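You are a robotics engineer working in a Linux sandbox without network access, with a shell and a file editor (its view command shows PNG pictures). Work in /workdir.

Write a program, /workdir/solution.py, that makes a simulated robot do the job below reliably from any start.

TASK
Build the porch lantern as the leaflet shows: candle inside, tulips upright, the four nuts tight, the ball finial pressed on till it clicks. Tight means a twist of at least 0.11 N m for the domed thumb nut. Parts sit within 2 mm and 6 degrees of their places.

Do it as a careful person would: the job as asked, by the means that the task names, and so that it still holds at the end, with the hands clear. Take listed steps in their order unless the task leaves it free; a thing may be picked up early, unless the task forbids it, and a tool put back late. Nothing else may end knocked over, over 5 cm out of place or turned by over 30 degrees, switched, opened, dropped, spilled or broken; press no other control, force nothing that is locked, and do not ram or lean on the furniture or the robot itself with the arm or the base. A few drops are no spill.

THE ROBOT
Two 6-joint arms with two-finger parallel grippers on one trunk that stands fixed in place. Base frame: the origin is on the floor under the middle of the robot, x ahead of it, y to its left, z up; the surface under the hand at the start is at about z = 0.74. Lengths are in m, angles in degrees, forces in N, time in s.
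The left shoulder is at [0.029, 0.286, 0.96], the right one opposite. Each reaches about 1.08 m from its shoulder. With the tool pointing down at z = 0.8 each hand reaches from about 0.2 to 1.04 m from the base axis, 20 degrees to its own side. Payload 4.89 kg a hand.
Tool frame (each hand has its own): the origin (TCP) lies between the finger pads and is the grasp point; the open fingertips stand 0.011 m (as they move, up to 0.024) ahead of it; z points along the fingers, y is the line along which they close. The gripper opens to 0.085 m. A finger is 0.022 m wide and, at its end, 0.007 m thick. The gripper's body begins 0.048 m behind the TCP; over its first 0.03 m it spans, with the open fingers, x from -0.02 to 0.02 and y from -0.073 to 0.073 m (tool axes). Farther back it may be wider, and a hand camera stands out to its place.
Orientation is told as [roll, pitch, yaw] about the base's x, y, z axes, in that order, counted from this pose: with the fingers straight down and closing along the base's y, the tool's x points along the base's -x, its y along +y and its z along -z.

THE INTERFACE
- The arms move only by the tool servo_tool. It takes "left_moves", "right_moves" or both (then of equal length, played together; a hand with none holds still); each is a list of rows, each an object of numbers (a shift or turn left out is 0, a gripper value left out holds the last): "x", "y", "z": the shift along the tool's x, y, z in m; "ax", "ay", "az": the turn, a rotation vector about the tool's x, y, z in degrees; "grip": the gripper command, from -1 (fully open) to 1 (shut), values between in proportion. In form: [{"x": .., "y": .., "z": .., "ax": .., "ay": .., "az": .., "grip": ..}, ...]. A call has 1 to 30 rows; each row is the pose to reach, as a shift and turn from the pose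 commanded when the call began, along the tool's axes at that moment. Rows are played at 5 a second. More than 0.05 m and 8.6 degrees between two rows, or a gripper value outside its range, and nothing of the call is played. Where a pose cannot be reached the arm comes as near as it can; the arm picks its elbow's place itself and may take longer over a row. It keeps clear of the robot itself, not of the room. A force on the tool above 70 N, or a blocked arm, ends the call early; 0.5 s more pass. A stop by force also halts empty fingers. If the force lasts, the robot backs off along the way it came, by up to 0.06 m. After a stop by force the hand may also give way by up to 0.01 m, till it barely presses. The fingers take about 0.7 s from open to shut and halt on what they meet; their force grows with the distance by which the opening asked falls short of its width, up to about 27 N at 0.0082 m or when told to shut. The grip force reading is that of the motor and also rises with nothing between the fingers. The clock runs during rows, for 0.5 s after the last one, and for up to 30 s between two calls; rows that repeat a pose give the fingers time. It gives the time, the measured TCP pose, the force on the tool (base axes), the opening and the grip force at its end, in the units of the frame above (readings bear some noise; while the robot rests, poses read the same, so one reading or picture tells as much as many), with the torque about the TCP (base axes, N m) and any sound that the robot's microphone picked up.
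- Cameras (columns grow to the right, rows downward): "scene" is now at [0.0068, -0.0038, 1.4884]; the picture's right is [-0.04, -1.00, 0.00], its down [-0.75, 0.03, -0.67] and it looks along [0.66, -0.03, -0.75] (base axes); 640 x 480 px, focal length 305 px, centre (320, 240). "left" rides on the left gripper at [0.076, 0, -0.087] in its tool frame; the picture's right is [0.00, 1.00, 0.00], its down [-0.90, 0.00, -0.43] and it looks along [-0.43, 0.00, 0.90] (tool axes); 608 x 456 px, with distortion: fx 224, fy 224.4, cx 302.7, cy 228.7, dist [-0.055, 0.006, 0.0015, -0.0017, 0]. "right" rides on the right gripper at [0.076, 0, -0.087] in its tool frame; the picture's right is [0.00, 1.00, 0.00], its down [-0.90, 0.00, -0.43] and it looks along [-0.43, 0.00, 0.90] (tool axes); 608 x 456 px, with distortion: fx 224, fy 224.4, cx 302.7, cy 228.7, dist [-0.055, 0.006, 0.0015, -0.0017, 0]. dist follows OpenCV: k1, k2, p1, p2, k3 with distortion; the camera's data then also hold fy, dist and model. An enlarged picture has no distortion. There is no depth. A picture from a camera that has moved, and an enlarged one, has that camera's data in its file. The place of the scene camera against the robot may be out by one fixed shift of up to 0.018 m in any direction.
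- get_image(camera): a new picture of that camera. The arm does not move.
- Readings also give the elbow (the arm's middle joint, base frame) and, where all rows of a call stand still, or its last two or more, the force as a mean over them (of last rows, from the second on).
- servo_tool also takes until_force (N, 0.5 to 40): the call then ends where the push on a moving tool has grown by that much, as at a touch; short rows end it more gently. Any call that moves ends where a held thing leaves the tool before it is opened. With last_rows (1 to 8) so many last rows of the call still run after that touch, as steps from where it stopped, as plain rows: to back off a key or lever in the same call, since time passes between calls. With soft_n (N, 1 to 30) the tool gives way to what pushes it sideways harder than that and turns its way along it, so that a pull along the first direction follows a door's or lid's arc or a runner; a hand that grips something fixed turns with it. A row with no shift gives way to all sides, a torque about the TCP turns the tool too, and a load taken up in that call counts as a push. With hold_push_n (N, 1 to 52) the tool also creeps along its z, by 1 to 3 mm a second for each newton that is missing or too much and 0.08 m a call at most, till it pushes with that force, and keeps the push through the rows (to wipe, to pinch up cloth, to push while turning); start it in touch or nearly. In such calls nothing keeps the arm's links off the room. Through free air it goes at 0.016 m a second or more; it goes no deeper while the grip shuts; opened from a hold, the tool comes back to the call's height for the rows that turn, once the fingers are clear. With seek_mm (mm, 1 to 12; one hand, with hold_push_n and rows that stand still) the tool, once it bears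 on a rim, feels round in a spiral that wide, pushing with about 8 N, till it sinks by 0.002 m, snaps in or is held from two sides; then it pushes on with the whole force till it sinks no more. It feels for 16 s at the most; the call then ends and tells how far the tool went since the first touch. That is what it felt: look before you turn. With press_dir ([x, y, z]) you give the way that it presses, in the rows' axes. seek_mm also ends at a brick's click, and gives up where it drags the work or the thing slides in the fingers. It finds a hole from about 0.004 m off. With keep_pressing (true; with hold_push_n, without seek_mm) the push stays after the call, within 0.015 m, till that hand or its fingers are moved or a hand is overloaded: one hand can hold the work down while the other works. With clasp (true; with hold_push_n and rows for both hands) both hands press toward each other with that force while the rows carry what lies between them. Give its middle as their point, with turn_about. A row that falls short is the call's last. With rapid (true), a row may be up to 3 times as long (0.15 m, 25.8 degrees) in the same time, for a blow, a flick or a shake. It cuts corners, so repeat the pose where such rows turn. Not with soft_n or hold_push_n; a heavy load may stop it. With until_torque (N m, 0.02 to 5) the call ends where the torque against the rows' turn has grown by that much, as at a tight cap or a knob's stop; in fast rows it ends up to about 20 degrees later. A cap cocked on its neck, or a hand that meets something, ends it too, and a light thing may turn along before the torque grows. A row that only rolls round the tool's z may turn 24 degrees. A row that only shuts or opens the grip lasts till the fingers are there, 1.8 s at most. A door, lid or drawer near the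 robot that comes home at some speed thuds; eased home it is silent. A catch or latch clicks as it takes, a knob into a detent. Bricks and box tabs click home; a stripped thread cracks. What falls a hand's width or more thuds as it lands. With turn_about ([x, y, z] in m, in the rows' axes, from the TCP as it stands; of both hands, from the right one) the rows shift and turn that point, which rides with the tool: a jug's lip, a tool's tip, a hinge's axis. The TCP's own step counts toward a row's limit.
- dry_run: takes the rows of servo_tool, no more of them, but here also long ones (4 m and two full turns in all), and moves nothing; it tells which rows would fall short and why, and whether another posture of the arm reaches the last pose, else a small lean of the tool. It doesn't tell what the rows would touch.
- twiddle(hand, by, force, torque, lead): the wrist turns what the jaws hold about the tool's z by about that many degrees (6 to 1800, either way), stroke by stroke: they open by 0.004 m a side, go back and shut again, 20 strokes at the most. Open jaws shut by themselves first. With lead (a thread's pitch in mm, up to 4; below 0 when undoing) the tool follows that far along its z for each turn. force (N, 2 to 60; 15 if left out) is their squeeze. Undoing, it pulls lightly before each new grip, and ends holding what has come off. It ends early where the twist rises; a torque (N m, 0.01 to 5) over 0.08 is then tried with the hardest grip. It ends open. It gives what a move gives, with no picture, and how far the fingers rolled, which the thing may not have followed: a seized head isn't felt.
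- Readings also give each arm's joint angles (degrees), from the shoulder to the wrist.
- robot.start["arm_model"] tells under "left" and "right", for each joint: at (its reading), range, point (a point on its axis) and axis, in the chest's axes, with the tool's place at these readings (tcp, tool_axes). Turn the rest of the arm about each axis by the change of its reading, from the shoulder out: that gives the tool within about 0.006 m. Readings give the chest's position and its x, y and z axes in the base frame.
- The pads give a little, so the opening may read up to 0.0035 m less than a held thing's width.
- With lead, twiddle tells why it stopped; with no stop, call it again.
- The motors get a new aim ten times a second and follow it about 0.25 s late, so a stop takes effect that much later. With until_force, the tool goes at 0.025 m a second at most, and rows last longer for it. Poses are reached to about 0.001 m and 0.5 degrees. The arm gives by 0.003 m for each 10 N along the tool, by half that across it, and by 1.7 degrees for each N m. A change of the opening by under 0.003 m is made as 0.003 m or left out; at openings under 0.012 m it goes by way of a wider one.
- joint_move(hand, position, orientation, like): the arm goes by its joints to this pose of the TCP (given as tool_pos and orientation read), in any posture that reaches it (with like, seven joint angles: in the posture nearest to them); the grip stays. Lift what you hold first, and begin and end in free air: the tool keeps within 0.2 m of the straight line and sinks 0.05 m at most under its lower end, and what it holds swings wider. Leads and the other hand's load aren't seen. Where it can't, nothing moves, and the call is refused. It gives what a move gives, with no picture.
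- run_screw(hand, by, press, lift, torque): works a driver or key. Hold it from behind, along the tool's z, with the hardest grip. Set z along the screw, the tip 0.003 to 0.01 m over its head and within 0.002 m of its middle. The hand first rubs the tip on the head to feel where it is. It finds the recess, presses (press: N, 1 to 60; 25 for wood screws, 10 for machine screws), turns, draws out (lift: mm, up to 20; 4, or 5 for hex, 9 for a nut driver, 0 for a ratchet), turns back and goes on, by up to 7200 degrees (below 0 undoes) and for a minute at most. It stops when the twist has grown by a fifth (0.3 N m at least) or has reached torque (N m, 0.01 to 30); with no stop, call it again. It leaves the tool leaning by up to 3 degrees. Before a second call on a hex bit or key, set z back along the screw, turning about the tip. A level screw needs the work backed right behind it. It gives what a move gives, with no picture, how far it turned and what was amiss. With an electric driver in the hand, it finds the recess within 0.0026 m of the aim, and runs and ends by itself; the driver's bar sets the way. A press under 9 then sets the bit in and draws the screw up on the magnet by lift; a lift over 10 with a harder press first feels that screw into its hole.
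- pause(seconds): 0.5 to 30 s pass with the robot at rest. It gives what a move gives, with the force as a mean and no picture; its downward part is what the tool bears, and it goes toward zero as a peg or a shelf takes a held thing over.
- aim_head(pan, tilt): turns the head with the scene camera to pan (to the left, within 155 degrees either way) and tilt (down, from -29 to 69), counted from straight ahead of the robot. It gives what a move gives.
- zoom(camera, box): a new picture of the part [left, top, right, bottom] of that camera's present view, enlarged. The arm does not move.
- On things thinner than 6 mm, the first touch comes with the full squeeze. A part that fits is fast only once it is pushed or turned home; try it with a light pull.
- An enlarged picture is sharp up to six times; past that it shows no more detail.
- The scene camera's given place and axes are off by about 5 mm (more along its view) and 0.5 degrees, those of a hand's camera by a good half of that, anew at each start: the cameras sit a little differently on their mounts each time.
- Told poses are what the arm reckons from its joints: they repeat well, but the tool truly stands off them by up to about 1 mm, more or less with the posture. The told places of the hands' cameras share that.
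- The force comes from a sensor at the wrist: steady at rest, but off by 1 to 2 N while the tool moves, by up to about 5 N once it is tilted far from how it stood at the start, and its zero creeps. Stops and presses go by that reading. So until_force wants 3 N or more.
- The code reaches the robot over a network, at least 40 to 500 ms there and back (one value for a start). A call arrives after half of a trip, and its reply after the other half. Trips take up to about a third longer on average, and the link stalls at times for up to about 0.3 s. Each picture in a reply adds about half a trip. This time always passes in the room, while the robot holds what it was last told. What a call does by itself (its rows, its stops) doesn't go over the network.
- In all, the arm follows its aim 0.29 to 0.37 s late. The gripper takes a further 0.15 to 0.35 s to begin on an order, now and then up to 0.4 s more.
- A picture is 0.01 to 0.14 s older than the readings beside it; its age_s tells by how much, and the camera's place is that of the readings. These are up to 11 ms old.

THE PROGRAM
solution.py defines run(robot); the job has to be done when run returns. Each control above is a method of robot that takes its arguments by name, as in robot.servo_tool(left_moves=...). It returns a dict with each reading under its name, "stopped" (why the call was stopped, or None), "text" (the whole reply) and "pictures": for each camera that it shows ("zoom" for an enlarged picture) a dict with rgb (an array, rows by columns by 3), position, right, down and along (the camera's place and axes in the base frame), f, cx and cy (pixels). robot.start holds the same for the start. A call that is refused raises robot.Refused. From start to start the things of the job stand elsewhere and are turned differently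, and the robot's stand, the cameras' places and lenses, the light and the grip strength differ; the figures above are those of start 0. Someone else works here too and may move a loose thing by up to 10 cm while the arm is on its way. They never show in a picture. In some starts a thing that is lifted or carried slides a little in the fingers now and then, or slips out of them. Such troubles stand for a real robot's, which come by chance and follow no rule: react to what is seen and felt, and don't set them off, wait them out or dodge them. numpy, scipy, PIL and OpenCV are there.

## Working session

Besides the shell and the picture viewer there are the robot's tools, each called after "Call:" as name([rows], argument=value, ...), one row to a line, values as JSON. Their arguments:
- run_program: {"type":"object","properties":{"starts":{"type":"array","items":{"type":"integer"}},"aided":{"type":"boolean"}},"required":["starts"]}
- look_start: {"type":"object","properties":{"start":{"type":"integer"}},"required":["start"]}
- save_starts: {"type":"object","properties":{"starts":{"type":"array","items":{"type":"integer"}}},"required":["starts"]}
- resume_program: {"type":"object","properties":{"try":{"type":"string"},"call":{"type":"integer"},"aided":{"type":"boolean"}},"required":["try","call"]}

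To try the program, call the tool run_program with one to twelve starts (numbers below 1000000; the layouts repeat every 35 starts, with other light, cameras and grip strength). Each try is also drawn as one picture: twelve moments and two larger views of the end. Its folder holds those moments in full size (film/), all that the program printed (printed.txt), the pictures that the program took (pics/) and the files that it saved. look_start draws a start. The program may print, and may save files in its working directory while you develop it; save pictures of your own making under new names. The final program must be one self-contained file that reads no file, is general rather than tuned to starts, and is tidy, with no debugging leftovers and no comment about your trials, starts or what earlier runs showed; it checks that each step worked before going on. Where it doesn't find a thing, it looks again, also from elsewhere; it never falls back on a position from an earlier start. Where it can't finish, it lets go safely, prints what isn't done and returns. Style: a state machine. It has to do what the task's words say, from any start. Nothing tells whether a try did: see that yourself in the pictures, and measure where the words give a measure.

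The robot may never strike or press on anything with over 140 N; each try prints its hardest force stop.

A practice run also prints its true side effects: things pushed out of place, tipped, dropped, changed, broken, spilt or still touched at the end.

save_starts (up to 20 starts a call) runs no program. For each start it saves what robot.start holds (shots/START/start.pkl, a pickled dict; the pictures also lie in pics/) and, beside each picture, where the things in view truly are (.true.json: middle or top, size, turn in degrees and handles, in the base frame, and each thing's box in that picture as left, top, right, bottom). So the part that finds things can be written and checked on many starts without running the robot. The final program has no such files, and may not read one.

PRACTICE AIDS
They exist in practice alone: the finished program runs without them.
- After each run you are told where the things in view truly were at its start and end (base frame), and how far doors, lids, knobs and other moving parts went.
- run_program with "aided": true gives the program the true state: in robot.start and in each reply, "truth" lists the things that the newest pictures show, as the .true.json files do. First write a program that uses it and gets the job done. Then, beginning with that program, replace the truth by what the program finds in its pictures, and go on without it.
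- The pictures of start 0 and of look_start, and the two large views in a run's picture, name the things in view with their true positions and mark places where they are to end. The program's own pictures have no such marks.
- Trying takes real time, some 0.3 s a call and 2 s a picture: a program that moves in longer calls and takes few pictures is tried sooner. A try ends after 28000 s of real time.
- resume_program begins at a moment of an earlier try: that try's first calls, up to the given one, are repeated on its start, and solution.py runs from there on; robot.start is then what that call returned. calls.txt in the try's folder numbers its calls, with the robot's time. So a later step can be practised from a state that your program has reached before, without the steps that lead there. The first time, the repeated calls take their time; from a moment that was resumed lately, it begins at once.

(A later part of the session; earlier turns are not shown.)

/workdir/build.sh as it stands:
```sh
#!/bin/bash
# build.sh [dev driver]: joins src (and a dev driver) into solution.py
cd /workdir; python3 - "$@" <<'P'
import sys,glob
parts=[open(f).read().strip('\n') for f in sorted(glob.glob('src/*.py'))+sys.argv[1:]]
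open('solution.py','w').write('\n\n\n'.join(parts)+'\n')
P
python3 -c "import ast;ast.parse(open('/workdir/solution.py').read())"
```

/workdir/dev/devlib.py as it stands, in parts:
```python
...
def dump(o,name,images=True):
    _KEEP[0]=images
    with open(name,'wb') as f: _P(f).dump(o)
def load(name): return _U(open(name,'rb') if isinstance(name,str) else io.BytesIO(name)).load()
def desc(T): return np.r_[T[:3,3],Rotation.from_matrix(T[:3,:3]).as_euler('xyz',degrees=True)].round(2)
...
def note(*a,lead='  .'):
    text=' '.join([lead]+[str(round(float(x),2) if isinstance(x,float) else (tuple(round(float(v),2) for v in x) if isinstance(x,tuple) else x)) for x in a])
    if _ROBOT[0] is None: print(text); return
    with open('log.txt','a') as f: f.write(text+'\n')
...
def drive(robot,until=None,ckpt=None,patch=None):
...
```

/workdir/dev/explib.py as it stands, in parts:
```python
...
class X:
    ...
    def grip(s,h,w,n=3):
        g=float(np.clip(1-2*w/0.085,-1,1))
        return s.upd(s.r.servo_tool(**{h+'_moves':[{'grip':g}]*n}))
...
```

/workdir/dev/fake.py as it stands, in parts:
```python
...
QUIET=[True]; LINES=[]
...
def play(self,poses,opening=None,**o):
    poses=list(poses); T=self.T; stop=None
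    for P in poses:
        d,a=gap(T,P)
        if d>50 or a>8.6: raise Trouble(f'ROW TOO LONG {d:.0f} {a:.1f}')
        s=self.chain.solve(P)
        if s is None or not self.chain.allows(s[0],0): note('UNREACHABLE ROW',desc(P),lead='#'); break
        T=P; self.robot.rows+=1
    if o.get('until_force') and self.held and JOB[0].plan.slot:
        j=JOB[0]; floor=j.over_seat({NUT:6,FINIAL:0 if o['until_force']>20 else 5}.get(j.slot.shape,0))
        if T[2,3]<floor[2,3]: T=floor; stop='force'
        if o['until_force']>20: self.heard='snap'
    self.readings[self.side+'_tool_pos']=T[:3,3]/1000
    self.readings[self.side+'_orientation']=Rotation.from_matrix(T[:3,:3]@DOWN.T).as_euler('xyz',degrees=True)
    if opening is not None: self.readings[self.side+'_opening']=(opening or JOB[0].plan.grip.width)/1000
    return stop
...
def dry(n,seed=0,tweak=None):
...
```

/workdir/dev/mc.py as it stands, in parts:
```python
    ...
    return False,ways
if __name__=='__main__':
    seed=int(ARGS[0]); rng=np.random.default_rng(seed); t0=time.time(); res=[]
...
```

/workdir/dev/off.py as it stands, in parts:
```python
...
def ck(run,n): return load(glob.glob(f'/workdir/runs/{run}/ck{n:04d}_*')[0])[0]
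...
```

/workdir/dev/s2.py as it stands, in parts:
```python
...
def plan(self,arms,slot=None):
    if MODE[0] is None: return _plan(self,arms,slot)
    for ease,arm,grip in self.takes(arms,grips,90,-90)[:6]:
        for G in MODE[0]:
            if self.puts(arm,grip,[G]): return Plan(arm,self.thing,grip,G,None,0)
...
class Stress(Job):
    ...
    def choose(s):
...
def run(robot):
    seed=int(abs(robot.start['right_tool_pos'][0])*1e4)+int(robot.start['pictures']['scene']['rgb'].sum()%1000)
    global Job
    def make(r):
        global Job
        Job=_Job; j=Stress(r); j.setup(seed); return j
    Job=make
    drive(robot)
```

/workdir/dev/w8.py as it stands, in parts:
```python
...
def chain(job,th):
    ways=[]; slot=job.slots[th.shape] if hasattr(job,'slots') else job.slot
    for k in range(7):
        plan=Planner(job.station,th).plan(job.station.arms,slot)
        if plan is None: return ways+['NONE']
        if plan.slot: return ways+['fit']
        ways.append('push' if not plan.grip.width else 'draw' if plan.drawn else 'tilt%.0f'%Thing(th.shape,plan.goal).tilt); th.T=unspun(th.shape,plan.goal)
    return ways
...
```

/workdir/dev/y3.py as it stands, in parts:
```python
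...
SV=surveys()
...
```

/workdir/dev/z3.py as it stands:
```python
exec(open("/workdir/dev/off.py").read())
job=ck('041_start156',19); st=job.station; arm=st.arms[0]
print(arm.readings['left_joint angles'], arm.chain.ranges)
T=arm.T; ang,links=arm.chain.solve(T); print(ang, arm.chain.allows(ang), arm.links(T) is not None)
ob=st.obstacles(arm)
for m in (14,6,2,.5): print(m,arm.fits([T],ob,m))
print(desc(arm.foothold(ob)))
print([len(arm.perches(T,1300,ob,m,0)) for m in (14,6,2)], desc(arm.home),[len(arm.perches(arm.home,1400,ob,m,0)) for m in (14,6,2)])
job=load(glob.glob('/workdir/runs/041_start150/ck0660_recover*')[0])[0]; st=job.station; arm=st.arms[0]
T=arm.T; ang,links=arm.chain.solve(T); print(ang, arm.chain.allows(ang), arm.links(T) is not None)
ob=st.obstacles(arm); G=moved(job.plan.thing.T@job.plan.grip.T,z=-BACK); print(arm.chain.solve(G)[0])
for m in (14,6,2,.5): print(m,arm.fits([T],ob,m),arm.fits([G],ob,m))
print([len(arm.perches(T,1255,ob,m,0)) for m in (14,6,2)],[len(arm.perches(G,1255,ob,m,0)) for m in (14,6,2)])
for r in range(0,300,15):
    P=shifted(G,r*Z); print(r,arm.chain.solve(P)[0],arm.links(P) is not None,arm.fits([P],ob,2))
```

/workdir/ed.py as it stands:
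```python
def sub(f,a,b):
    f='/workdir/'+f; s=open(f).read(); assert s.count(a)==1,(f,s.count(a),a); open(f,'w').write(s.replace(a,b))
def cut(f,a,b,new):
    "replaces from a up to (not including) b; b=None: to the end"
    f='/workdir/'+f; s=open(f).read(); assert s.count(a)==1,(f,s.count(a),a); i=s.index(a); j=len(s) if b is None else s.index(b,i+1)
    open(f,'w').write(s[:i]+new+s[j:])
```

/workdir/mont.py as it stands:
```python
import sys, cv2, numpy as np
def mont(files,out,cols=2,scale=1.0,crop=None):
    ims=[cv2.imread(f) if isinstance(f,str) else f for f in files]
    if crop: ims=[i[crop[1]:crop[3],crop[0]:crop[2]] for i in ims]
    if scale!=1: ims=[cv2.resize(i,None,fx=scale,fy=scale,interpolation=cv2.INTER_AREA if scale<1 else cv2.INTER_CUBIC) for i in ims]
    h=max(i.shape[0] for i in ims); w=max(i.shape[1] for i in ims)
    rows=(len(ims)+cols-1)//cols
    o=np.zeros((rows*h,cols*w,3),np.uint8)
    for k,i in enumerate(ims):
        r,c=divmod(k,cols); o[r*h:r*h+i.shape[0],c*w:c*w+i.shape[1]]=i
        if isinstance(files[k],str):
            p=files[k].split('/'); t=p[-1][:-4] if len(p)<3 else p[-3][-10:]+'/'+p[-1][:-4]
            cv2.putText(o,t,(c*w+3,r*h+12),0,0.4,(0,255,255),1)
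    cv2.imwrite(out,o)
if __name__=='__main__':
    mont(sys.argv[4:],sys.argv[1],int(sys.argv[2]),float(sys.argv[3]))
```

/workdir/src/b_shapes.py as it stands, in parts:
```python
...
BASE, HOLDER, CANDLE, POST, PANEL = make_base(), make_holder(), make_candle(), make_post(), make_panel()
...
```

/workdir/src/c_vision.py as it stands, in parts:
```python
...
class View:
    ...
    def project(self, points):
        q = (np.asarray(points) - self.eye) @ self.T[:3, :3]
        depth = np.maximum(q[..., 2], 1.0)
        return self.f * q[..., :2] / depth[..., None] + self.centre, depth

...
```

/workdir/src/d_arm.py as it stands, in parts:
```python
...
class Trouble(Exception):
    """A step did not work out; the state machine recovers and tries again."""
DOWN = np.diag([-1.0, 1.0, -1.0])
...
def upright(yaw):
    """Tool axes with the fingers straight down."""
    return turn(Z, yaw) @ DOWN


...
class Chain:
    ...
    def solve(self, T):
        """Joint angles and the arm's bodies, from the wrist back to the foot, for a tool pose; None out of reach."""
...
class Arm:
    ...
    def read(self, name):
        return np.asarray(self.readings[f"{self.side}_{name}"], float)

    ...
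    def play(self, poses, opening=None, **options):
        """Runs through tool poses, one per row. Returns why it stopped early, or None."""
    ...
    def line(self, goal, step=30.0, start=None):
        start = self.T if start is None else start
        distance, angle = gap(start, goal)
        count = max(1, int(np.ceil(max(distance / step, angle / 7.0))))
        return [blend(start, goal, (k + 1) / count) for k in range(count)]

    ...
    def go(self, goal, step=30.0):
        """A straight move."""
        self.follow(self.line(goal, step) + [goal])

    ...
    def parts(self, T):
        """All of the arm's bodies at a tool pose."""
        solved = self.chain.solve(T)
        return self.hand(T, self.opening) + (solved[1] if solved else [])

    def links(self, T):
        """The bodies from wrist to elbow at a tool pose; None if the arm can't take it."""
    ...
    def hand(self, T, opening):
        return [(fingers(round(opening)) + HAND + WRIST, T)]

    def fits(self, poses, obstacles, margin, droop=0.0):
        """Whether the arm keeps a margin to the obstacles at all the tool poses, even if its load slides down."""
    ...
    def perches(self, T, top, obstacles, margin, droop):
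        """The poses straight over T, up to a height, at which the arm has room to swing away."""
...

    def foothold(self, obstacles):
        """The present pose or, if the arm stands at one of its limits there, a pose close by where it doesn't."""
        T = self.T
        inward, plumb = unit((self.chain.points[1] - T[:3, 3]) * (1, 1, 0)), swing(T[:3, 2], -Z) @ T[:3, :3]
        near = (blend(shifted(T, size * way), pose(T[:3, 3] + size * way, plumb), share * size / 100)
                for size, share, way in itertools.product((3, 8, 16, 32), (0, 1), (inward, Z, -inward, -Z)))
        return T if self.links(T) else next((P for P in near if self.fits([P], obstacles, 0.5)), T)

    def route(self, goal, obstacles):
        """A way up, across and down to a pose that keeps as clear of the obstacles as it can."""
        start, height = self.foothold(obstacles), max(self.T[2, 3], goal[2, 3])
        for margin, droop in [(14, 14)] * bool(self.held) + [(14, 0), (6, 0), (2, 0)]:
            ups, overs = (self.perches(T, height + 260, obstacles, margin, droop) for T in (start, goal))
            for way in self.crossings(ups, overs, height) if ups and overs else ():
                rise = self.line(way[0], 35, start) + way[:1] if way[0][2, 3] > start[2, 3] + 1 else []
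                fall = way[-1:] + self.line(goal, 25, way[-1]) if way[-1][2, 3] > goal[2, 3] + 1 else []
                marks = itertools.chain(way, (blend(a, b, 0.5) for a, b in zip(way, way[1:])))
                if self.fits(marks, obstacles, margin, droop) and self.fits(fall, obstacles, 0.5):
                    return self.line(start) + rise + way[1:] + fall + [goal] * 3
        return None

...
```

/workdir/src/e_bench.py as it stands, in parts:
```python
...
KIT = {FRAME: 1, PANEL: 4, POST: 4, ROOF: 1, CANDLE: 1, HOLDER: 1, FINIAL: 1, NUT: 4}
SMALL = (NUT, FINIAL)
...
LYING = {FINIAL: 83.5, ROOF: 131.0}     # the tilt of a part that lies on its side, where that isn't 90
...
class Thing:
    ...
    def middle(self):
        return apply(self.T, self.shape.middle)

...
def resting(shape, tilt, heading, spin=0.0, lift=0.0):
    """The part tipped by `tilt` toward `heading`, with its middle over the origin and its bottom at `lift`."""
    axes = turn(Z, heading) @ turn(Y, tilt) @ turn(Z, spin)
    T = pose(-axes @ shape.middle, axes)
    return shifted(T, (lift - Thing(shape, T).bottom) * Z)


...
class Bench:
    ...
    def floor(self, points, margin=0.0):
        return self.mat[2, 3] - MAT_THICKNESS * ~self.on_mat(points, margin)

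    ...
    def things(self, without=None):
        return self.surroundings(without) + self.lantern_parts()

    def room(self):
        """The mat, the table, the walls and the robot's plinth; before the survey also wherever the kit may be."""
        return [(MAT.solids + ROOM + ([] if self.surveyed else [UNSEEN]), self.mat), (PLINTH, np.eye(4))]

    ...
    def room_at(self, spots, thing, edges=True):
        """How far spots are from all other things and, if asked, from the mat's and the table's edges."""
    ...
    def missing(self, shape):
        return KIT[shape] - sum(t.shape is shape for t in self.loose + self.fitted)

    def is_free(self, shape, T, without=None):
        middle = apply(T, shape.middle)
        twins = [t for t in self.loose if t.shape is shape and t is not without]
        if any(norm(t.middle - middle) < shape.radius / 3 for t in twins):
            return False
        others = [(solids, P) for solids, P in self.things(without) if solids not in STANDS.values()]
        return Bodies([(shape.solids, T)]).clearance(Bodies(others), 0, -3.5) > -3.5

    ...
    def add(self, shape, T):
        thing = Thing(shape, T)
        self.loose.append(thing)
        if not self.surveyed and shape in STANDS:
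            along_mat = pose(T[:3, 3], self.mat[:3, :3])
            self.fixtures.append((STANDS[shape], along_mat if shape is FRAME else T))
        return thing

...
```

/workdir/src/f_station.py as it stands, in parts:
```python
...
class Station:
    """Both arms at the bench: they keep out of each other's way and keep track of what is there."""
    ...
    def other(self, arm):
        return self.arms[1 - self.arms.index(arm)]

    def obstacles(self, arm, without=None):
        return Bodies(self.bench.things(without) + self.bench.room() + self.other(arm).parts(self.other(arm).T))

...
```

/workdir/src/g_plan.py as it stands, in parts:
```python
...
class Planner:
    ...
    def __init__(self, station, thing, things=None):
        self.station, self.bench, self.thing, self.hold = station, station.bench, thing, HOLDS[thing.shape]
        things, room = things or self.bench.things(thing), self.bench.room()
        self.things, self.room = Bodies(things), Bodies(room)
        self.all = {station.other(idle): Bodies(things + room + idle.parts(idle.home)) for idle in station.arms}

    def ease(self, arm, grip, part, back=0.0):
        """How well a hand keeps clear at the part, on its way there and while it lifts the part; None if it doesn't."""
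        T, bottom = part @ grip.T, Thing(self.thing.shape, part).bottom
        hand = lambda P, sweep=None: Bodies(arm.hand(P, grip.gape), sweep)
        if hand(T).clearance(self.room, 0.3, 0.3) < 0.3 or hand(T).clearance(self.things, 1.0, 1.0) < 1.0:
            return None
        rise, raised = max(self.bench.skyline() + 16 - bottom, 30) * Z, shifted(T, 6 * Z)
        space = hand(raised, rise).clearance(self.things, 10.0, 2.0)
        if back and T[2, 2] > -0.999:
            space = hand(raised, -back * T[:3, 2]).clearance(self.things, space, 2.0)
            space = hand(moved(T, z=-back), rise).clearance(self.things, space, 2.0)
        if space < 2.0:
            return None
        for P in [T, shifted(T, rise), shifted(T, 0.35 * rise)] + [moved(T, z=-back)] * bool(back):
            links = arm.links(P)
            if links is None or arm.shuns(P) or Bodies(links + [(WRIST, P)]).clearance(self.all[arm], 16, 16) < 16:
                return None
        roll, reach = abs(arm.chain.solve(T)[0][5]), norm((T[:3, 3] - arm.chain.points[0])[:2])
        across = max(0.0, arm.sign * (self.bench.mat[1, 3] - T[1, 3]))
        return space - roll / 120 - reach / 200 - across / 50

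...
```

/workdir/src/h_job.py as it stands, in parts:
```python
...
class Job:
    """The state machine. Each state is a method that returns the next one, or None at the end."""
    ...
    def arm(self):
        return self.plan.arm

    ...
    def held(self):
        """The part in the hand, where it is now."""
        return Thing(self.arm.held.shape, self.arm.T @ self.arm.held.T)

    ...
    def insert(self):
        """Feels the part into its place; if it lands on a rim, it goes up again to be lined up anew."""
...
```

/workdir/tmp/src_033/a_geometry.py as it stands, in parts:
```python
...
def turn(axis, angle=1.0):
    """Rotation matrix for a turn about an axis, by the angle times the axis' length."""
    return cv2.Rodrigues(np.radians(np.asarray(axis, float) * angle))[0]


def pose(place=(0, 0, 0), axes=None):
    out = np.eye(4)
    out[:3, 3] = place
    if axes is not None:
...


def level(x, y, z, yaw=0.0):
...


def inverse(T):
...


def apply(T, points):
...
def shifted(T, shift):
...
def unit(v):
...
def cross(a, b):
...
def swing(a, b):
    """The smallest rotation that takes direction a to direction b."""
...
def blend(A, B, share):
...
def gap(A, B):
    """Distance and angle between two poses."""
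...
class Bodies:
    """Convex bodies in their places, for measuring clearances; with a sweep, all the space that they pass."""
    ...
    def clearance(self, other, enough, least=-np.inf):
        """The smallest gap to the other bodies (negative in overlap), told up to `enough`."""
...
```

```bash
cd /workdir; cat >> dev/z3.py <<'EOF'
o=st.other(arm); print(desc(o.T),desc(o.home),arm.opening)
H=Bodies(arm.hand(G,arm.opening)); L=Bodies(arm.links(G))
for name,g in [('things',st.bench.things()),('room',st.bench.room())]+[(f'other{i}',[p]) for i,p in enumerate(o.parts(o.T))]:
    print(name,H.clearance(Bodies(g),50),L.clearance(Bodies(g),50))
EOF
cd dev; OMP_NUM_THREADS=1 python3 z3.py | tail -12; sed -n 60,158p ../src/a_geometry.py; sed -n 1,94p ../src/b_shapes.py | grep -n "class Bodies" 
```

```text
285 [60.8  24.42 63.86 88.29 89.99  0.78] True True
[ 480.7 -506.9 1078.6  179.6    0.  -179.8] [ 480.   -506.88 1078.99  180.      0.    180.  ] 32.300000000000004
things 34.1694300585109 50
room 50 50
other0 50 50
other1 50 50
other2 50 50
other3 50 50
other4 50 50
other5 50 50
other6 -2.0396123975362457 43.6283678517176
other7 50 50

def signed_angle(a, b, axis):
    """The turn about a unit axis that brings a in line with b."""
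    return math.degrees(math.atan2(cross(a, b) @ axis, a @ b - (a @ axis) * (b @ axis)))


def yaw_of(T):
    return float(np.degrees(np.arctan2(T[1, 0], T[0, 0])))


def wrap(angle, period=360.0):
    return (angle + period / 2) % period - period / 2


def swing(a, b):
    """The smallest rotation that takes direction a to direction b."""
    axis = cross(a, b)
    if norm(axis) < 1e-9:
        axis = cross(a, X if abs(unit(a)[0]) < 0.9 else Y)
    return turn(axis, angle_between(a, b) / norm(axis))


def blend(A, B, share):
    step = rotvec(B[:3, :3] @ A[:3, :3].T)
    return pose(A[:3, 3] + share * (B[:3, 3] - A[:3, 3]), turn(step, share) @ A[:3, :3])


def gap(A, B):
    """Distance and angle between two poses."""
    return norm(A[:3, 3] - B[:3, 3]), norm(rotvec(A[:3, :3].T @ B[:3, :3]))


def rectangle(hx, hy, z, centre=(0, 0)):
    return np.array([(centre[0] + sx * hx, centre[1] + sy * hy, z)
                     for sx, sy in ((1, 1), (-1, 1), (-1, -1), (1, -1))], float)


def circle(r, z, centre=(0, 0), count=16):
    a = np.arange(count) * 2 * np.pi / count
    return np.c_[centre[0] + r * np.cos(a), centre[1] + r * np.sin(a), np.full(count, float(z))]


class Solid:
    """A convex body."""

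    def __init__(self, corners):
        self.corners = np.asarray(corners, float)
        planes = ConvexHull(self.corners).equations
        self.planes = planes[np.unique(planes.round(5), axis=0, return_index=True)[1]]

    def distance(self, points):
        """Distance of points from the body: exact over its faces, too small near its edges."""
        return (points @ self.planes[:, :3].T + self.planes[:, 3]).max(axis=-1)

    def hides(self, points, eye, grow):
        """Which points the body, grown by a margin, hides from the eye."""
        start = points @ self.planes[:, :3].T + self.planes[:, 3] - grow
        slope = (eye - points) @ self.planes[:, :3].T
        slope[np.abs(slope) < 1e-9] = 1e-9
        meet = -start / slope
        enter = np.where(slope < 0, meet, 0).max(axis=1)
        leave = np.where(slope > 0, meet, 1).min(axis=1)
        return np.maximum(enter, 0) < np.minimum(leave, 1)


def box(xs, ys, zs):
    return Solid([(x, y, z) for x in xs for y in ys for z in zs])


class Bodies:
    """Convex bodies in their places, for measuring clearances; with a sweep, all the space that they pass."""

    def __init__(self, placed, sweep=None):
        self.items = [(apply(T, s.corners), s.planes[:, :3] @ T[:3, :3].T, T[:3, :3].T)
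                      for solids, T in placed for s in solids]
        if sweep is not None:
            self.items = [(np.concatenate([corners, corners + sweep]), faces, np.concatenate([axes, [unit(sweep)]]))
                          for corners, faces, axes in self.items]
        self.low = np.array([c.min(axis=0) for c, _, _ in self.items]).reshape(-1, 3)
        self.high = np.array([c.max(axis=0) for c, _, _ in self.items]).reshape(-1, 3)

    def clearance(self, other, enough, least=-np.inf):
        """The smallest gap to the other bodies (negative in overlap), told up to `enough`."""
        rough = np.maximum(self.low[:, None] - other.high, other.low - self.high[:, None]).max(axis=2)
        best = enough
        for flat in np.argsort(rough, axis=None):
            i, j = divmod(flat, len(other.items))
            if rough[i, j] >= best or best < least:
                break
            (a, a_faces, a_axes), (b, b_faces, b_axes) = self.items[i], other.items[j]
            p, q = a_axes[:, None], np.concatenate([b_axes, a_axes[3:]])
            across = (p[..., (1, 2, 0)] * q[:, (2, 0, 1)] - p[..., (2, 0, 1)] * q[:, (1, 2, 0)]).reshape(-1, 3)
            across = across[(across * across).sum(axis=1) > 0.002]
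            axes = np.concatenate([a_faces, b_faces, unit(across), [unit(a.mean(axis=0) - b.mean(axis=0))]]).T
            on_a, on_b = a @ axes, b @ axes
            apart = np.maximum(on_a.min(axis=0) - on_b.max(axis=0), on_b.min(axis=0) - on_a.max(axis=0))
            best = min(best, max(apart.max(), rough[i, j]))
        return best
```

```bash
cd /workdir; cat > tmp/p.py <<'EOF'
import sys; sys.path.insert(0,'/workdir')
from ed import *
cut('src/d_arm.py','    def foothold(self, obstacles):','    def route(self','''    def foothold(self, obstacles):
        """The present pose or, if the arm stands at one of its limits there, a pose close by where it doesn't."""
        roll = float(self.read("joint angles")[-1]) * self.chain.roll_sense
        T = self.T @ level(0, 0, 0, np.clip(roll, -165, 165) - roll)
        inward, plumb = unit((self.chain.points[1] - T[:3, 3]) * (1, 1, 0)), swing(T[:3, 2], -Z) @ T[:3, :3]
        ways = (inward, Z, -inward, -Z, cross(Z, inward), cross(inward, Z))
        near = (blend(shifted(T, size * way), pose(T[:3, 3] + size * way, plumb), share * size / 100)
                for size, share, way in itertools.product((0, 3, 8, 16, 32), (0, 1), ways))
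        return self.T if self.links(self.T) else next((P for P in near if self.fits([P], obstacles, 0.5)), T)

''')
sub('src/g_plan.py','''        self.all = {station.other(idle): Bodies(things + room + idle.parts(idle.home)) for idle in station.arms}
''','''        idle = {station.other(arm): arm.parts(arm.home) for arm in station.arms}
        self.idle = {arm: Bodies(parts) for arm, parts in idle.items()}
        self.all = {arm: Bodies(things + room + parts) for arm, parts in idle.items()}
''')
sub('src/g_plan.py','''clearance(self.all[arm], 16, 16) < 16:
                return None
''','''clearance(self.all[arm], 16, 16) < 16:
                return None
            if hand(P).clearance(self.idle[arm], 16, 16) < 16:
                return None
''')
EOF
python3 tmp/p.py
cat > dev/z4.py <<'EOF'
exec(open("/workdir/dev/off.py").read())
import time
def put(arm,T):
    arm.readings[arm.side+'_tool_pos']=T[:3,3]/1000
    arm.readings[arm.side+'_orientation']=Rotation.from_matrix(T[:3,:3]@DOWN.T).as_euler('xyz',degrees=True)
    s=arm.chain.solve(T)
    if s: arm.readings[arm.side+'_joint angles']=np.insert(s[0],2,0)
if __name__=='__main__':
  job=ck('041_start156',19); st=job.station; arm=st.arms[0]
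  print('156',arm.route(arm.home,st.obstacles(arm)) is not None)
  rng=np.random.default_rng(int(sys.argv[1])); t0=time.time(); n=bad=0
  files=[f for r in glob.glob('/workdir/runs/0[34][1-9]_start*') for f in sorted(glob.glob(r+'/ck*choose.pkl'))[::5] if int(r.split('/')[-1][:3])>=39]
  while time.time()-t0<float(sys.argv[2]):
    f=files[rng.integers(len(files))]; job=load(f)[0]; st=job.station; b=st.bench
    arm=st.arms[rng.integers(2)]; o=st.other(arm); put(o,o.home); put(arm,arm.home); arm.held=None
    ob=st.obstacles(arm)
    def sample():
        p=apply(b.mat,(rng.uniform(-220,200),rng.uniform(-470,470),rng.choice([rng.uniform(60,200),rng.uniform(200,330)])))
        return pose(p,upright(rng.uniform(-180,180))@turn(Y,rng.choice([0,0,rng.uniform(-45,45)]))@turn(X,rng.choice([0,rng.uniform(-25,25)])))
    for k in range(6):
        A=next((T for T in (sample() for _ in range(50)) if arm.fits([T],ob,14)),None)
        B=next((T for T in (sample() for _ in range(50)) if not arm.links(T)),None)
        if A is None or B is None: continue
        lo,hi=0,1
        for s in np.linspace(0,1,60):
            if not arm.links(blend(A,B,s)): hi=s; break
            lo=s
        for _ in range(8):
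            m=(lo+hi)/2
            if arm.links(blend(A,B,m)): lo=m
            else: hi=m
        G=blend(A,B,lo)
        if not arm.fits([G],ob,14): continue
        put(arm,arm.home)
        if not arm.route(G,ob): continue
        for _ in range(20):
            P=pose(G[:3,3]+rng.normal(0,.7,3),turn(rng.normal(0,.4,3))@G[:3,:3])
            if not arm.links(P): break
        put(arm,G); put(arm,P); n+=1
        if not arm.route(arm.home,ob):
            bad+=1; F=arm.foothold(ob)
            print('STUCK',f.split('/')[-2:],arm.side,desc(P),arm.chain.solve(G)[0],'foothold',gap(F,P),bool(arm.links(F)),[len(arm.perches(F,1340,ob,m,0)) for m in (14,6,2)],flush=True)
  print(n,bad)
EOF
cd dev; (OMP_NUM_THREADS=1 python3 z4.py 0 240 > ../tmp/a0.txt 2>&1 &) ; OMP_NUM_THREADS=1 python3 z4.py 1 240; sleep 8; cat ../tmp/a0.txt
```

```text
156 True
620 0
156 True
608 0
```

```bash
cd /workdir; cat dev/y3.py; echo ------; cat dev/fake.py
```

```text
"""dry run from the real surveys"""
exec(open("/workdir/dev/fake.py").read().split("if __name__")[0])
import warnings,re; warnings.simplefilter('ignore')
def surveys():
    out={}
    for d in sorted(glob.glob('/workdir/runs/0*_start*')):
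        r=int(os.path.basename(d)[:3]); n=int(d.split('start')[-1])
        cs=sorted(glob.glob(d+'/ck*_choose.pkl'))
        if r>=28 and cs and int(os.path.basename(cs[0])[2:6])<75: out[n%35]=cs[0]
    return out
SV=surveys()
class Stress(Job): pass
def layout(n,job,rng):
    j=load(SV[n])[0]; b=job.bench; o=j.bench
    b.mat,b.leaflet,b.base,b.fixtures,b.loose=o.mat,o.leaflet,o.base,o.fixtures,o.loose
    miss=[s.name for s in KIT if b.missing(s)]
    if miss: print('missing',miss)
_F=Fake.__init__
def _init(s,n): _F(s,n if os.path.exists(f'/workdir/shots/{n}') else 0); 
Fake.__init__=_init
def push(self):
    log('PUSHED'); self.plan.thing.T=self.plan.goal; self.arm.rise(50); return self.choose
Job.push=push
if sys.argv[1]=='list': print({k:v.split('/')[-2] for k,v in sorted(SV.items())})
else:
    if sys.argv[1]=='v': QUIET[0]=False; sys.argv.pop(1)
    for a in sys.argv[1:]: dry(int(a))
------
"""Kinematic dry run of the whole state machine on saved layouts (no vision, no physics)."""
exec(open("/workdir/dev/off.py").read())
import time,random
NAMES={'lantern base':BASE,'candle holder':HOLDER,'battery candle':CANDLE,'grooved corner post':POST,'tulip panel':PANEL,'lantern top frame':FRAME,'lantern roof':ROOF,'domed thumb nut':NUT,'ball finial':FINIAL}
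QUIET=[True]; LINES=[]
def note(*a,lead='  .'):
    t=' '.join([lead]+[str(x) for x in a]); LINES.append(t)
    if not QUIET[0]: print(t,flush=True)
def log(t): note(t,lead='#')
class Ref(Exception): pass
class Fake:
    Refused=Ref
    def __init__(s,n): s.start=pickle.load(open(f'/workdir/shots/{n}/start.pkl','rb')); s.rows=0; s.last={}
def layout(n,job,rng):
    seen={}
    for c in ('scene','left','right'):
        for t in json.load(open(f'/workdir/shots/{n}/pics/000_{c}.true.json'))['things']: seen[(t['name'],tuple(t['centre']))]=t
    T=list(seen.values()); b=job.bench
    fr=[t for t in T if 'frame' in t['name']][0]
    F=level(fr['centre'][0]*1000,fr['centre'][1]*1000,749,fr['yaw']+90); b.mat=F@MATOFF; b.leaflet=b.mat@LEAFOFF
    for t in T:
        sh=NAMES.get(t['name']); c=np.array(t['centre'])*1000
        if sh is BASE: b.base=level(c[0],c[1],749,t['yaw'])
        elif sh in SMALL: b.add(sh,shifted(resting(sh,LYING.get(sh,90),t['yaw']+90),(*c[:2],b.floor(c))))
        elif sh: b.add(sh,level(c[0],c[1],761 if sh is FRAME else b.floor(c,-10),t['yaw']+(90*rng.integers(4) if sh is POST else 0)))
    for sh in KIT:
        while b.missing(sh)>0:
            p=apply(b.mat,(rng.uniform(-170,120),rng.uniform(-380,380),0)); p[2]=b.floor(p)
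            P=shifted(resting(sh,LYING.get(sh,90) if sh in SMALL else 0,rng.uniform(0,360)),p)
            if Bodies([(sh.solids,P)]).clearance(Bodies(b.things()),30)>=18: b.add(sh,P)
_j=ck('024_start22',607) if glob.glob('/workdir/runs/024_start22/ck0607*') else load(sorted(glob.glob('/workdir/runs/024_start22/ck*'))[0])[0]
_j=load(sorted(glob.glob('/workdir/runs/024_start22/ck*'))[0])[0]
MATOFF=inverse(level(670,255,749,0))@_j.bench.mat; MATOFF[2,3]=0; LEAFOFF=inverse(_j.bench.mat)@_j.bench.leaflet
def play(self,poses,opening=None,**o):
    poses=list(poses); T=self.T; stop=None
    for P in poses:
        d,a=gap(T,P)
        if d>50 or a>8.6: raise Trouble(f'ROW TOO LONG {d:.0f} {a:.1f}')
        s=self.chain.solve(P)
        if s is None or not self.chain.allows(s[0],0): note('UNREACHABLE ROW',desc(P),lead='#'); break
        T=P; self.robot.rows+=1
    if o.get('until_force') and self.held and JOB[0].plan.slot:
        j=JOB[0]; floor=j.over_seat({NUT:6,FINIAL:0 if o['until_force']>20 else 5}.get(j.slot.shape,0))
        if T[2,3]<floor[2,3]: T=floor; stop='force'
        if o['until_force']>20: self.heard='snap'
    self.readings[self.side+'_tool_pos']=T[:3,3]/1000
    self.readings[self.side+'_orientation']=Rotation.from_matrix(T[:3,:3]@DOWN.T).as_euler('xyz',degrees=True)
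    if opening is not None: self.readings[self.side+'_opening']=(opening or JOB[0].plan.grip.width)/1000
    return stop
JOB=[None]
Arm.play=play; Arm.look=lambda s,p:type('V',(),{'blockers':[],'balance':lambda s,p:np.zeros(3,np.float32)})()
Station.measure=lambda s,v,t:v
Station.measure_held=Station.measure_both=Station.find_lantern=lambda *a:None
Station.measure_fitted=lambda s,arm,slot:Fit(s.bench.base@slot.T,1,99,1)
Bench.verify=lambda *a:None
Job.twist=lambda *a,**k:True
Job.strain=lambda *a,**k:0.14
def calibrate(views,shape,guess,c):
    if len(views)<6: note('FEW CAL VIEWS',len(views),lead='#')
    return c,guess
Bench.search_base=lambda s,*a:s.base
Bench.refine_mat=Bench.refine_leaflet=Bench.search=lambda *a:None
Station.find_mat=lambda s:None
def dry(n,seed=0,tweak=None):
    r=Fake(n); job=JOB[0]=Job(r); rng=np.random.default_rng(seed); LINES.clear(); layout(n,job,rng)
    if tweak: tweak(job,rng)
    state=job.survey; t=time.time(); grasps=0
    while state:
        note(f'[{r.rows}] {state.__name__}',job.slot.shape.name if job.slot else '',job.plan.arm.side if job.plan else '',lead='')
        grasps+=state.__name__=='grasp'
        if grasps>70: log('LOOP'); break
        state=job.advance(state)
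    bad=[l for l in LINES if l.startswith('#') and 'fitted' not in l and 'stands' not in l or 'SHORT' in l or ('] leave' in l and 'nut' not in l and 'finial' not in l)]
    print(n,seed,'base',desc(job.bench.base)[[0,1,5]].round(),'rows',r.rows,'grasps',grasps,f'{time.time()-t:.0f}s',*[b[:110] for b in bad[:6]+bad[6:][-1:]],sep=' | ',flush=True)
    return job
if __name__=='__main__':
    import warnings; warnings.simplefilter('ignore')
    if sys.argv[1]=='v': QUIET[0]=False; sys.argv.pop(1)
    for a in sys.argv[1:]: dry(*map(int,a.split(':')))
```

```bash
cd /workdir; python3 - <<'EOF'
import sys; sys.path.insert(0,'/workdir')
from ed import *
sub('dev/fake.py',"    return c,guess\n","    return c,guess,len(views)\n")
sub('dev/fake.py',"""    self.readings[self.side+'_tool_pos']=T[:3,3]/1000
""","""    if NOISE[0] is not None: T=pose(T[:3,3]+NOISE[0].normal(0,.2,3),turn(NOISE[0].normal(0,.12,3))@T[:3,:3])
    s=self.chain.solve(T)
    if s: self.readings[self.side+'_joint angles']=np.insert(s[0],2,0)
    self.readings[self.side+'_tool_pos']=T[:3,3]/1000
""")
sub('dev/fake.py',"JOB=[None]\n","JOB=[None]; NOISE=[None]\n")
EOF
cat > dev/y9.py <<'EOF'
"""noisy dry runs on mixed layouts: y9.py first_seed count"""
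exec(open("/workdir/dev/y3.py").read().split("if sys.argv[1]=='list'")[0])
def layout(n,job,rng):
    keys=sorted(SV); i,k=rng.choice(keys,2)
    o=load(SV[k])[0].bench; m=load(SV[i])[0].bench.mat; b=job.bench
    m=shifted(m@level(0,0,0,rng.uniform(-1,1)),(*rng.uniform(-12,12,2),0)); m[0,3]=np.clip(m[0,3],420,725)
    M=m@inverse(o.mat)
    b.mat,b.leaflet,b.base=m,M@o.leaflet,M@o.base
    b.fixtures=[(s,M@T) for s,T in o.fixtures]; b.loose=[Thing(t.shape,M@t.T) for t in o.loose]
    for sh in KIT:
        while b.missing(sh)>0:
            p=apply(b.mat,(rng.uniform(-170,120),rng.uniform(-380,380),0)); p[2]=b.floor(p)
            P=shifted(resting(sh,LYING.get(sh,90) if sh in SMALL else 0,rng.uniform(0,360)),p)
            if Bodies([(sh.solids,P)]).clearance(Bodies(b.things()),30)>=18: b.add(sh,P)
    for t in b.loose:
        if t.shape in SMALL and t.tilt>60:
            P=shifted(resting(t.shape,LYING.get(t.shape,90),rng.uniform(0,360)),(*t.middle[:2],t.bottom))
            if b.is_free(t.shape,P,t) and b.room_at(t.middle[None],t)[0]>14: t.T=P
    NOISE[0]=rng; print('mix',i,k,'mat',m[:2,3].round(),end=' ')
if __name__=='__main__':
    if sys.argv[1]=='v': QUIET[0]=False; sys.argv.pop(1)
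    for seed in range(int(sys.argv[1]),int(sys.argv[1])+int(sys.argv[2])): dry(0,seed)
EOF
cd dev; (OMP_NUM_THREADS=1 timeout 1700 python3 y9.py 0 100 > ../tmp/a0.txt 2>&1 &) ; (OMP_NUM_THREADS=1 timeout 1700 python3 y9.py 1000 100 > ../tmp/a1.txt 2>&1 &) ; sleep 560; cut -c1-330 ../tmp/a0.txt ../tmp/a1.txt
```

```text
mix 27 20 mat [442. 106.] 0 | 0 | base | [482. 105.  90.] | rows | 3713 | grasps | 22 | 56s |  [465] leave holder right |  [661] leave holder left | # the lantern is built
mix 15 16 mat [487. 121.] 0 | 1 | base | [550. 121.  57.] | rows | 3765 | grasps | 23 | 52s | # the lantern is built
mix 26 8 mat [420.  50.] 0 | 2 | base | [451.  35.  16.] | rows | 4133 | grasps | 26 | 64s | # the lantern is built
mix 25 2 mat [452. 111.] 0 | 3 | base | [397. 101.  70.] | rows | 3934 | grasps | 24 | 64s |  [470] leave holder left | # the lantern is built
mix 23 30 mat [420.  49.] 0 | 4 | base | [395.  40.  -2.] | rows | 3870 | grasps | 23 | 56s |  [475] leave holder right | # the lantern is built
mix 21 25 mat [543. -53.] 0 | 5 | base | [574. -69.  10.] | rows | 4044 | grasps | 25 | 63s |  [420] leave holder right |  [531] leave holder right |  [670] leave holder right | # the lantern is built
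mix 14 17 mat [486. -11.] 0 | 6 | base | [526. -11.   1.] | rows | 3964 | grasps | 24 | 61s | # the lantern is built
mix 30 20 mat [420. -36.] 0 | 7 | base | [460. -37.  89.] | rows | 3989 | grasps | 24 | 137s |  [504] leave holder left |  [2111] leave frame right |  [2257] leave frame right | # the lantern is built
mix 6 16 mat [494.  52.] 0 | 1000 | base | [557.  52.  56.] | rows | 3560 | grasps | 22 | 49s | # the lantern is built
mix 28 19 mat [491.  84.] 0 | 1001 | base | [507.  88.  89.] | rows | 3840 | grasps | 24 | 54s | # the lantern is built
mix 19 12 mat [420.  58.] 0 | 1002 | base | [347.  66.  87.] | rows | 4363 | grasps | 26 | 62s |  [443] leave holder left |  [575] leave holder left |  [700] leave holder left | # the lantern is built
mix 9 6 mat [445. 114.] 0 | 1003 | base | [485. 114.  -1.] | rows | 3911 | grasps | 25 | 102s |  [1882] leave frame right |  [2034] leave frame right | # the lantern is built
mix 23 0 mat [420.  57.] 0 | 1004 | base | [390.  41.  86.] | rows | 3824 | grasps | 23 | 60s | # the lantern is built
mix 13 2 mat [420. -47.] 0 | 1005 | base | [366. -58.  71.] | rows | 4027 | grasps | 24 | 58s |  [487] leave holder left | # the lantern is built
mix 16 10 mat [420.  67.] 0 | 1006 | base | [439.  83.  80.] | rows | 4058 | grasps | 26 | 60s | # the lantern is built
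mix 1 2 mat [539.  46.] 0 | 1007 | base | [485.  34.  72.] | rows | 3998 | grasps | 24 | 58s |  [485] leave holder left | # the lantern is built
mix 11 5 mat [682.  52.] 0 | 1008 | base | [759.  49.  15.] | rows | 3748 | grasps | 23 | 52s | # the lantern is built
```

```bash
cd /workdir; cat runs/0[234]*_start*/printed.txt | grep "left the tool" | sed -E 's/^([a-z_]+): .*row ([0-9]+).*/\1 \2/' | sort | uniq -c | sort -k2,2 -k3n | awk '{printf "%s:%s x%s; ",$2,$3,$1}'; echo; python3 mont.py tmp/m.png 3 0.75 $(ls runs/040_start176/pics/*_zoom.png | sort -t/ -k4 -n | tail -4) $(ls runs/041_start151/k*panel.jpg | head -2)
```

```text
carry:5 x3; carry:6 x4; carry:9 x2; carry:10 x1; carry:11 x4; carry:14 x3; lift:4 x16; set_down:5 x1; set_down:6 x3; set_down:7 x2; set_down:8 x1; set_down:10 x2; set_down:11 x1; set_down:13 x1; set_down:15 x2; set_down:16 x4; set_down:18 x1; set_down:22 x1; set_down:23 x1; set_down:25 x1; set_down:26 x2; set_down:27 x1; 
```

View /workdir/tmp/m.png

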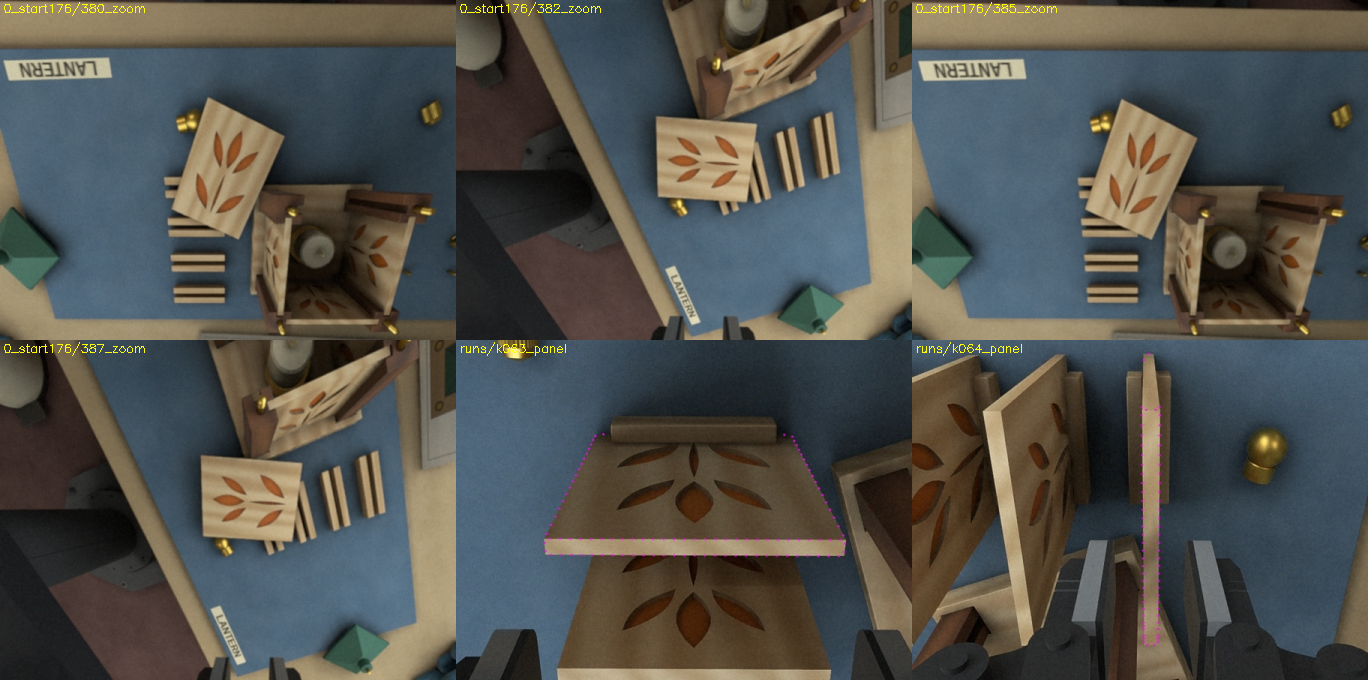

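```bash
cd /workdir; cat > dev/z5.py <<'EOF'
exec(open("/workdir/dev/off.py").read())
ims=[]
for f in ('041_start151/k063.pkl',):
    v,items,others=load('/workdir/runs/'+f); T=items[0][1]
    side=np.sign(apply(inverse(T),v.eye)[1])
    zz,xx=np.mgrid[116:0:-.2,-43.5:43.5:.2]
    P=np.stack([xx,np.full_like(xx,2.6*side),zz],-1).reshape(-1,3)
    px=v.project(apply(T,P))[0].reshape(*xx.shape,2).astype(np.float32)
    ims.append(cv2.remap(v.rgb[:,:,::-1].copy(),px,None,cv2.INTER_CUBIC))
import json
fs=sorted(glob.glob('/workdir/runs/040_start176/pics/38[0-9]_zoom.json'))[:2]
for f,c in zip(fs,([(208,97),(284,136),(241,238),(173,216)],[(657-456,116),(657-456,198),(748-456,202),(756-456,122)])):
    im=cv2.imread(f[:-4]+'png'); c=np.float32(c)/.75
    H=cv2.getPerspectiveTransform(c,np.float32([(0,0),(435,0),(435,580),(0,580)])); ims.append(cv2.warpPerspective(im,H,(435,580),flags=cv2.INTER_CUBIC))
for im in ims:
    for z in range(0,116,20): cv2.line(im,(0,580-5*z),(435,580-5*z),(255,255,0),1)
    for x in range(-40,41,20): cv2.line(im,(int(217.5+5*x),0),(int(217.5+5*x),580),(255,255,0),1)
cv2.imwrite('/workdir/tmp/m.png',np.hstack([i[:580,:435] for i in ims]))
EOF
cd dev; OMP_NUM_THREADS=1 python3 z5.py; cat ../tmp/a0.txt ../tmp/a1.txt | wc -l; cat ../tmp/a0.txt ../tmp/a1.txt | grep -v "built$" | cut -c1-400;  cat ../tmp/a0.txt ../tmp/a1.txt | grep -E "SHORT|# [a-z_]+:|PUSH|UNREA|FEW" | cut -c1-500
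```

```text
20
```

View /workdir/tmp/m.png

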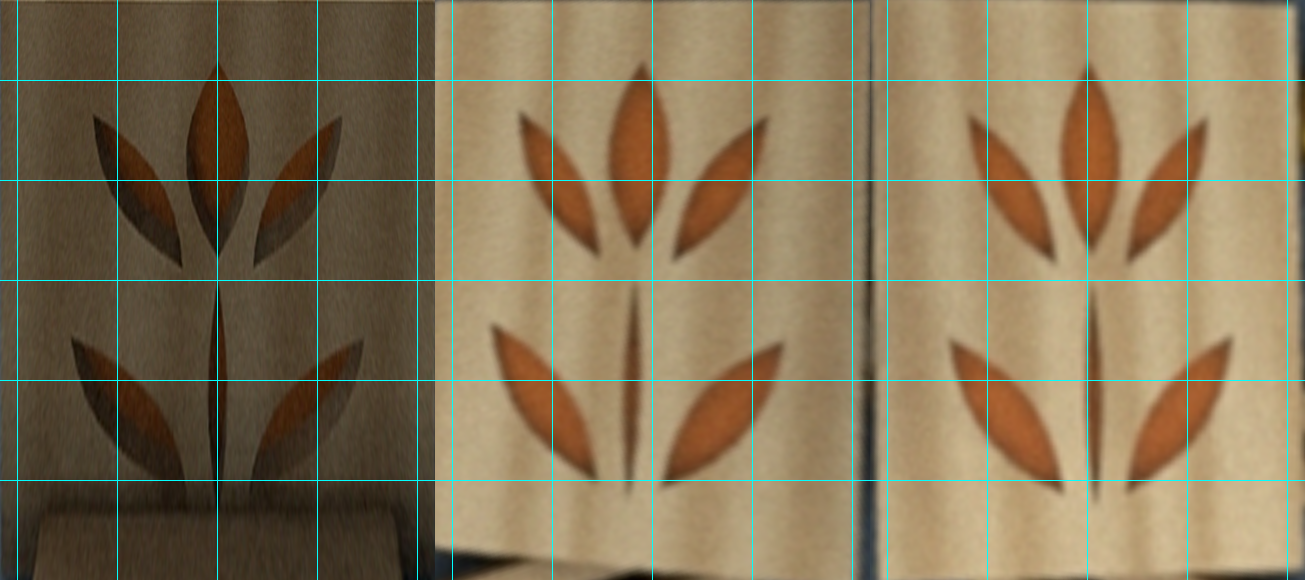

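```bash
cd /workdir; cat tmp/a0.txt tmp/a1.txt | wc -l; cat tmp/a0.txt tmp/a1.txt | grep -v "built$" | cut -c1-400;  cat tmp/a0.txt tmp/a1.txt | grep -E "SHORT|# [a-z_]+:|PUSH|UNREA|FEW" | cut -c1-500
cat > dev/s3.py <<'EOF'
"""panel drop injection"""
COLLECT=globals().get('COLLECT',False)
_carry=Job.carry; _lift=Job.lift; _hunt=Job.hunt; _over=Station.overviews
_ST={'n':0,'rng':np.random.default_rng(0),'which':(),'k':0}
def drop(self):
    arm=self.arm; where=self.held.middle
    arm.play([arm.T]*3,self.plan.grip.width+8); arm.play([arm.T]*3,0)
    print('DROPPED',where.round()); note('DROPPED',where)
    raise Trouble('injected drop')
def lift(self):
    rng=_ST['rng']; self._drop=False
    if self.arm.held.shape is PANEL and self.plan.slot and self.held.tilt<1 and not getattr(self,'_fell',False)*self.setbacks:
        _ST['n']+=1; self._drop=_ST['n'] in _ST['which']
    if self._drop and rng.random()<.25:
        self._fell=True; self.arm.go(shifted(self.arm.T,30*Z),10); drop(self)
    return _lift(self)
def carry(self):
    rng=_ST['rng']
    if getattr(self,'_drop',False):
        self._drop=False; self._fell=True; arm=self.arm
        def dropping(goal,obstacles):
            route=arm.route(goal,obstacles)
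            if not route: return False
            del arm.travel
            arm.play(route[:int(rng.uniform(.2,.85)*(len(route)-3))+1]); drop(self)
        arm.travel=dropping
    return _carry(self)
def overviews(self,spot,half,yaws):
    views=_over(self,spot,half,yaws)
    truth=[t for t in self.readings.get('truth',[]) if 'panel' in t['name']] if isinstance(self.readings.get('truth',[]),list) else self.readings['truth']
    note('TRUTH',_ST['k'],truth); dump((views,self.bench,spot,truth),f'h{_ST["k"]:02d}.pkl')
    for i,v in enumerate(views): cv2.imwrite(f'h{_ST["k"]:02d}_{i}.jpg',v.rgb[:,:,::-1])
    _ST['k']+=1
    return views
Job.lift=lift; Job.carry=carry; Station.overviews=overviews
_order=leaflet_order
def leaflet_order(): return _order()[:4]
Job.clearing=lambda s:False
def run(robot):
    rng=_ST['rng']=np.random.default_rng(int(abs(robot.start['right_tool_pos'][0])*1e4)+int(robot.start['pictures']['scene']['rgb'].sum()%1000))
    if not globals().get('CKPT'): _ST['which']=tuple(rng.choice([1,2,3,4],2,replace=False))
    else: _ST['k']=50
    drive(robot,ckpt=globals().get('CKPT'),until=lambda job,state:job.setbacks>(3 if COLLECT else 20) or job.hunts>1)
EOF
(echo "COLLECT=True"; cat dev/s3.py) > tmp/s3c.py; ./build.sh dev/devlib.py tmp/s3c.py; cat res.sh
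```

```text
23
#!/bin/bash
# res.sh CKFILE dev/eN.py : builds solution.py with the checkpoint embedded as CKPT
cd /workdir; python3 - "$1" <<'P'
import sys,base64,zlib
open('tmp/ck.py','w').write('CKPT=%r\n'%base64.b64encode(zlib.compress(open(sys.argv[1],'rb').read(),9)).decode())
P
shift; ./build.sh dev/devlib.py tmp/ck.py "$@"; wc -c solution.py
```

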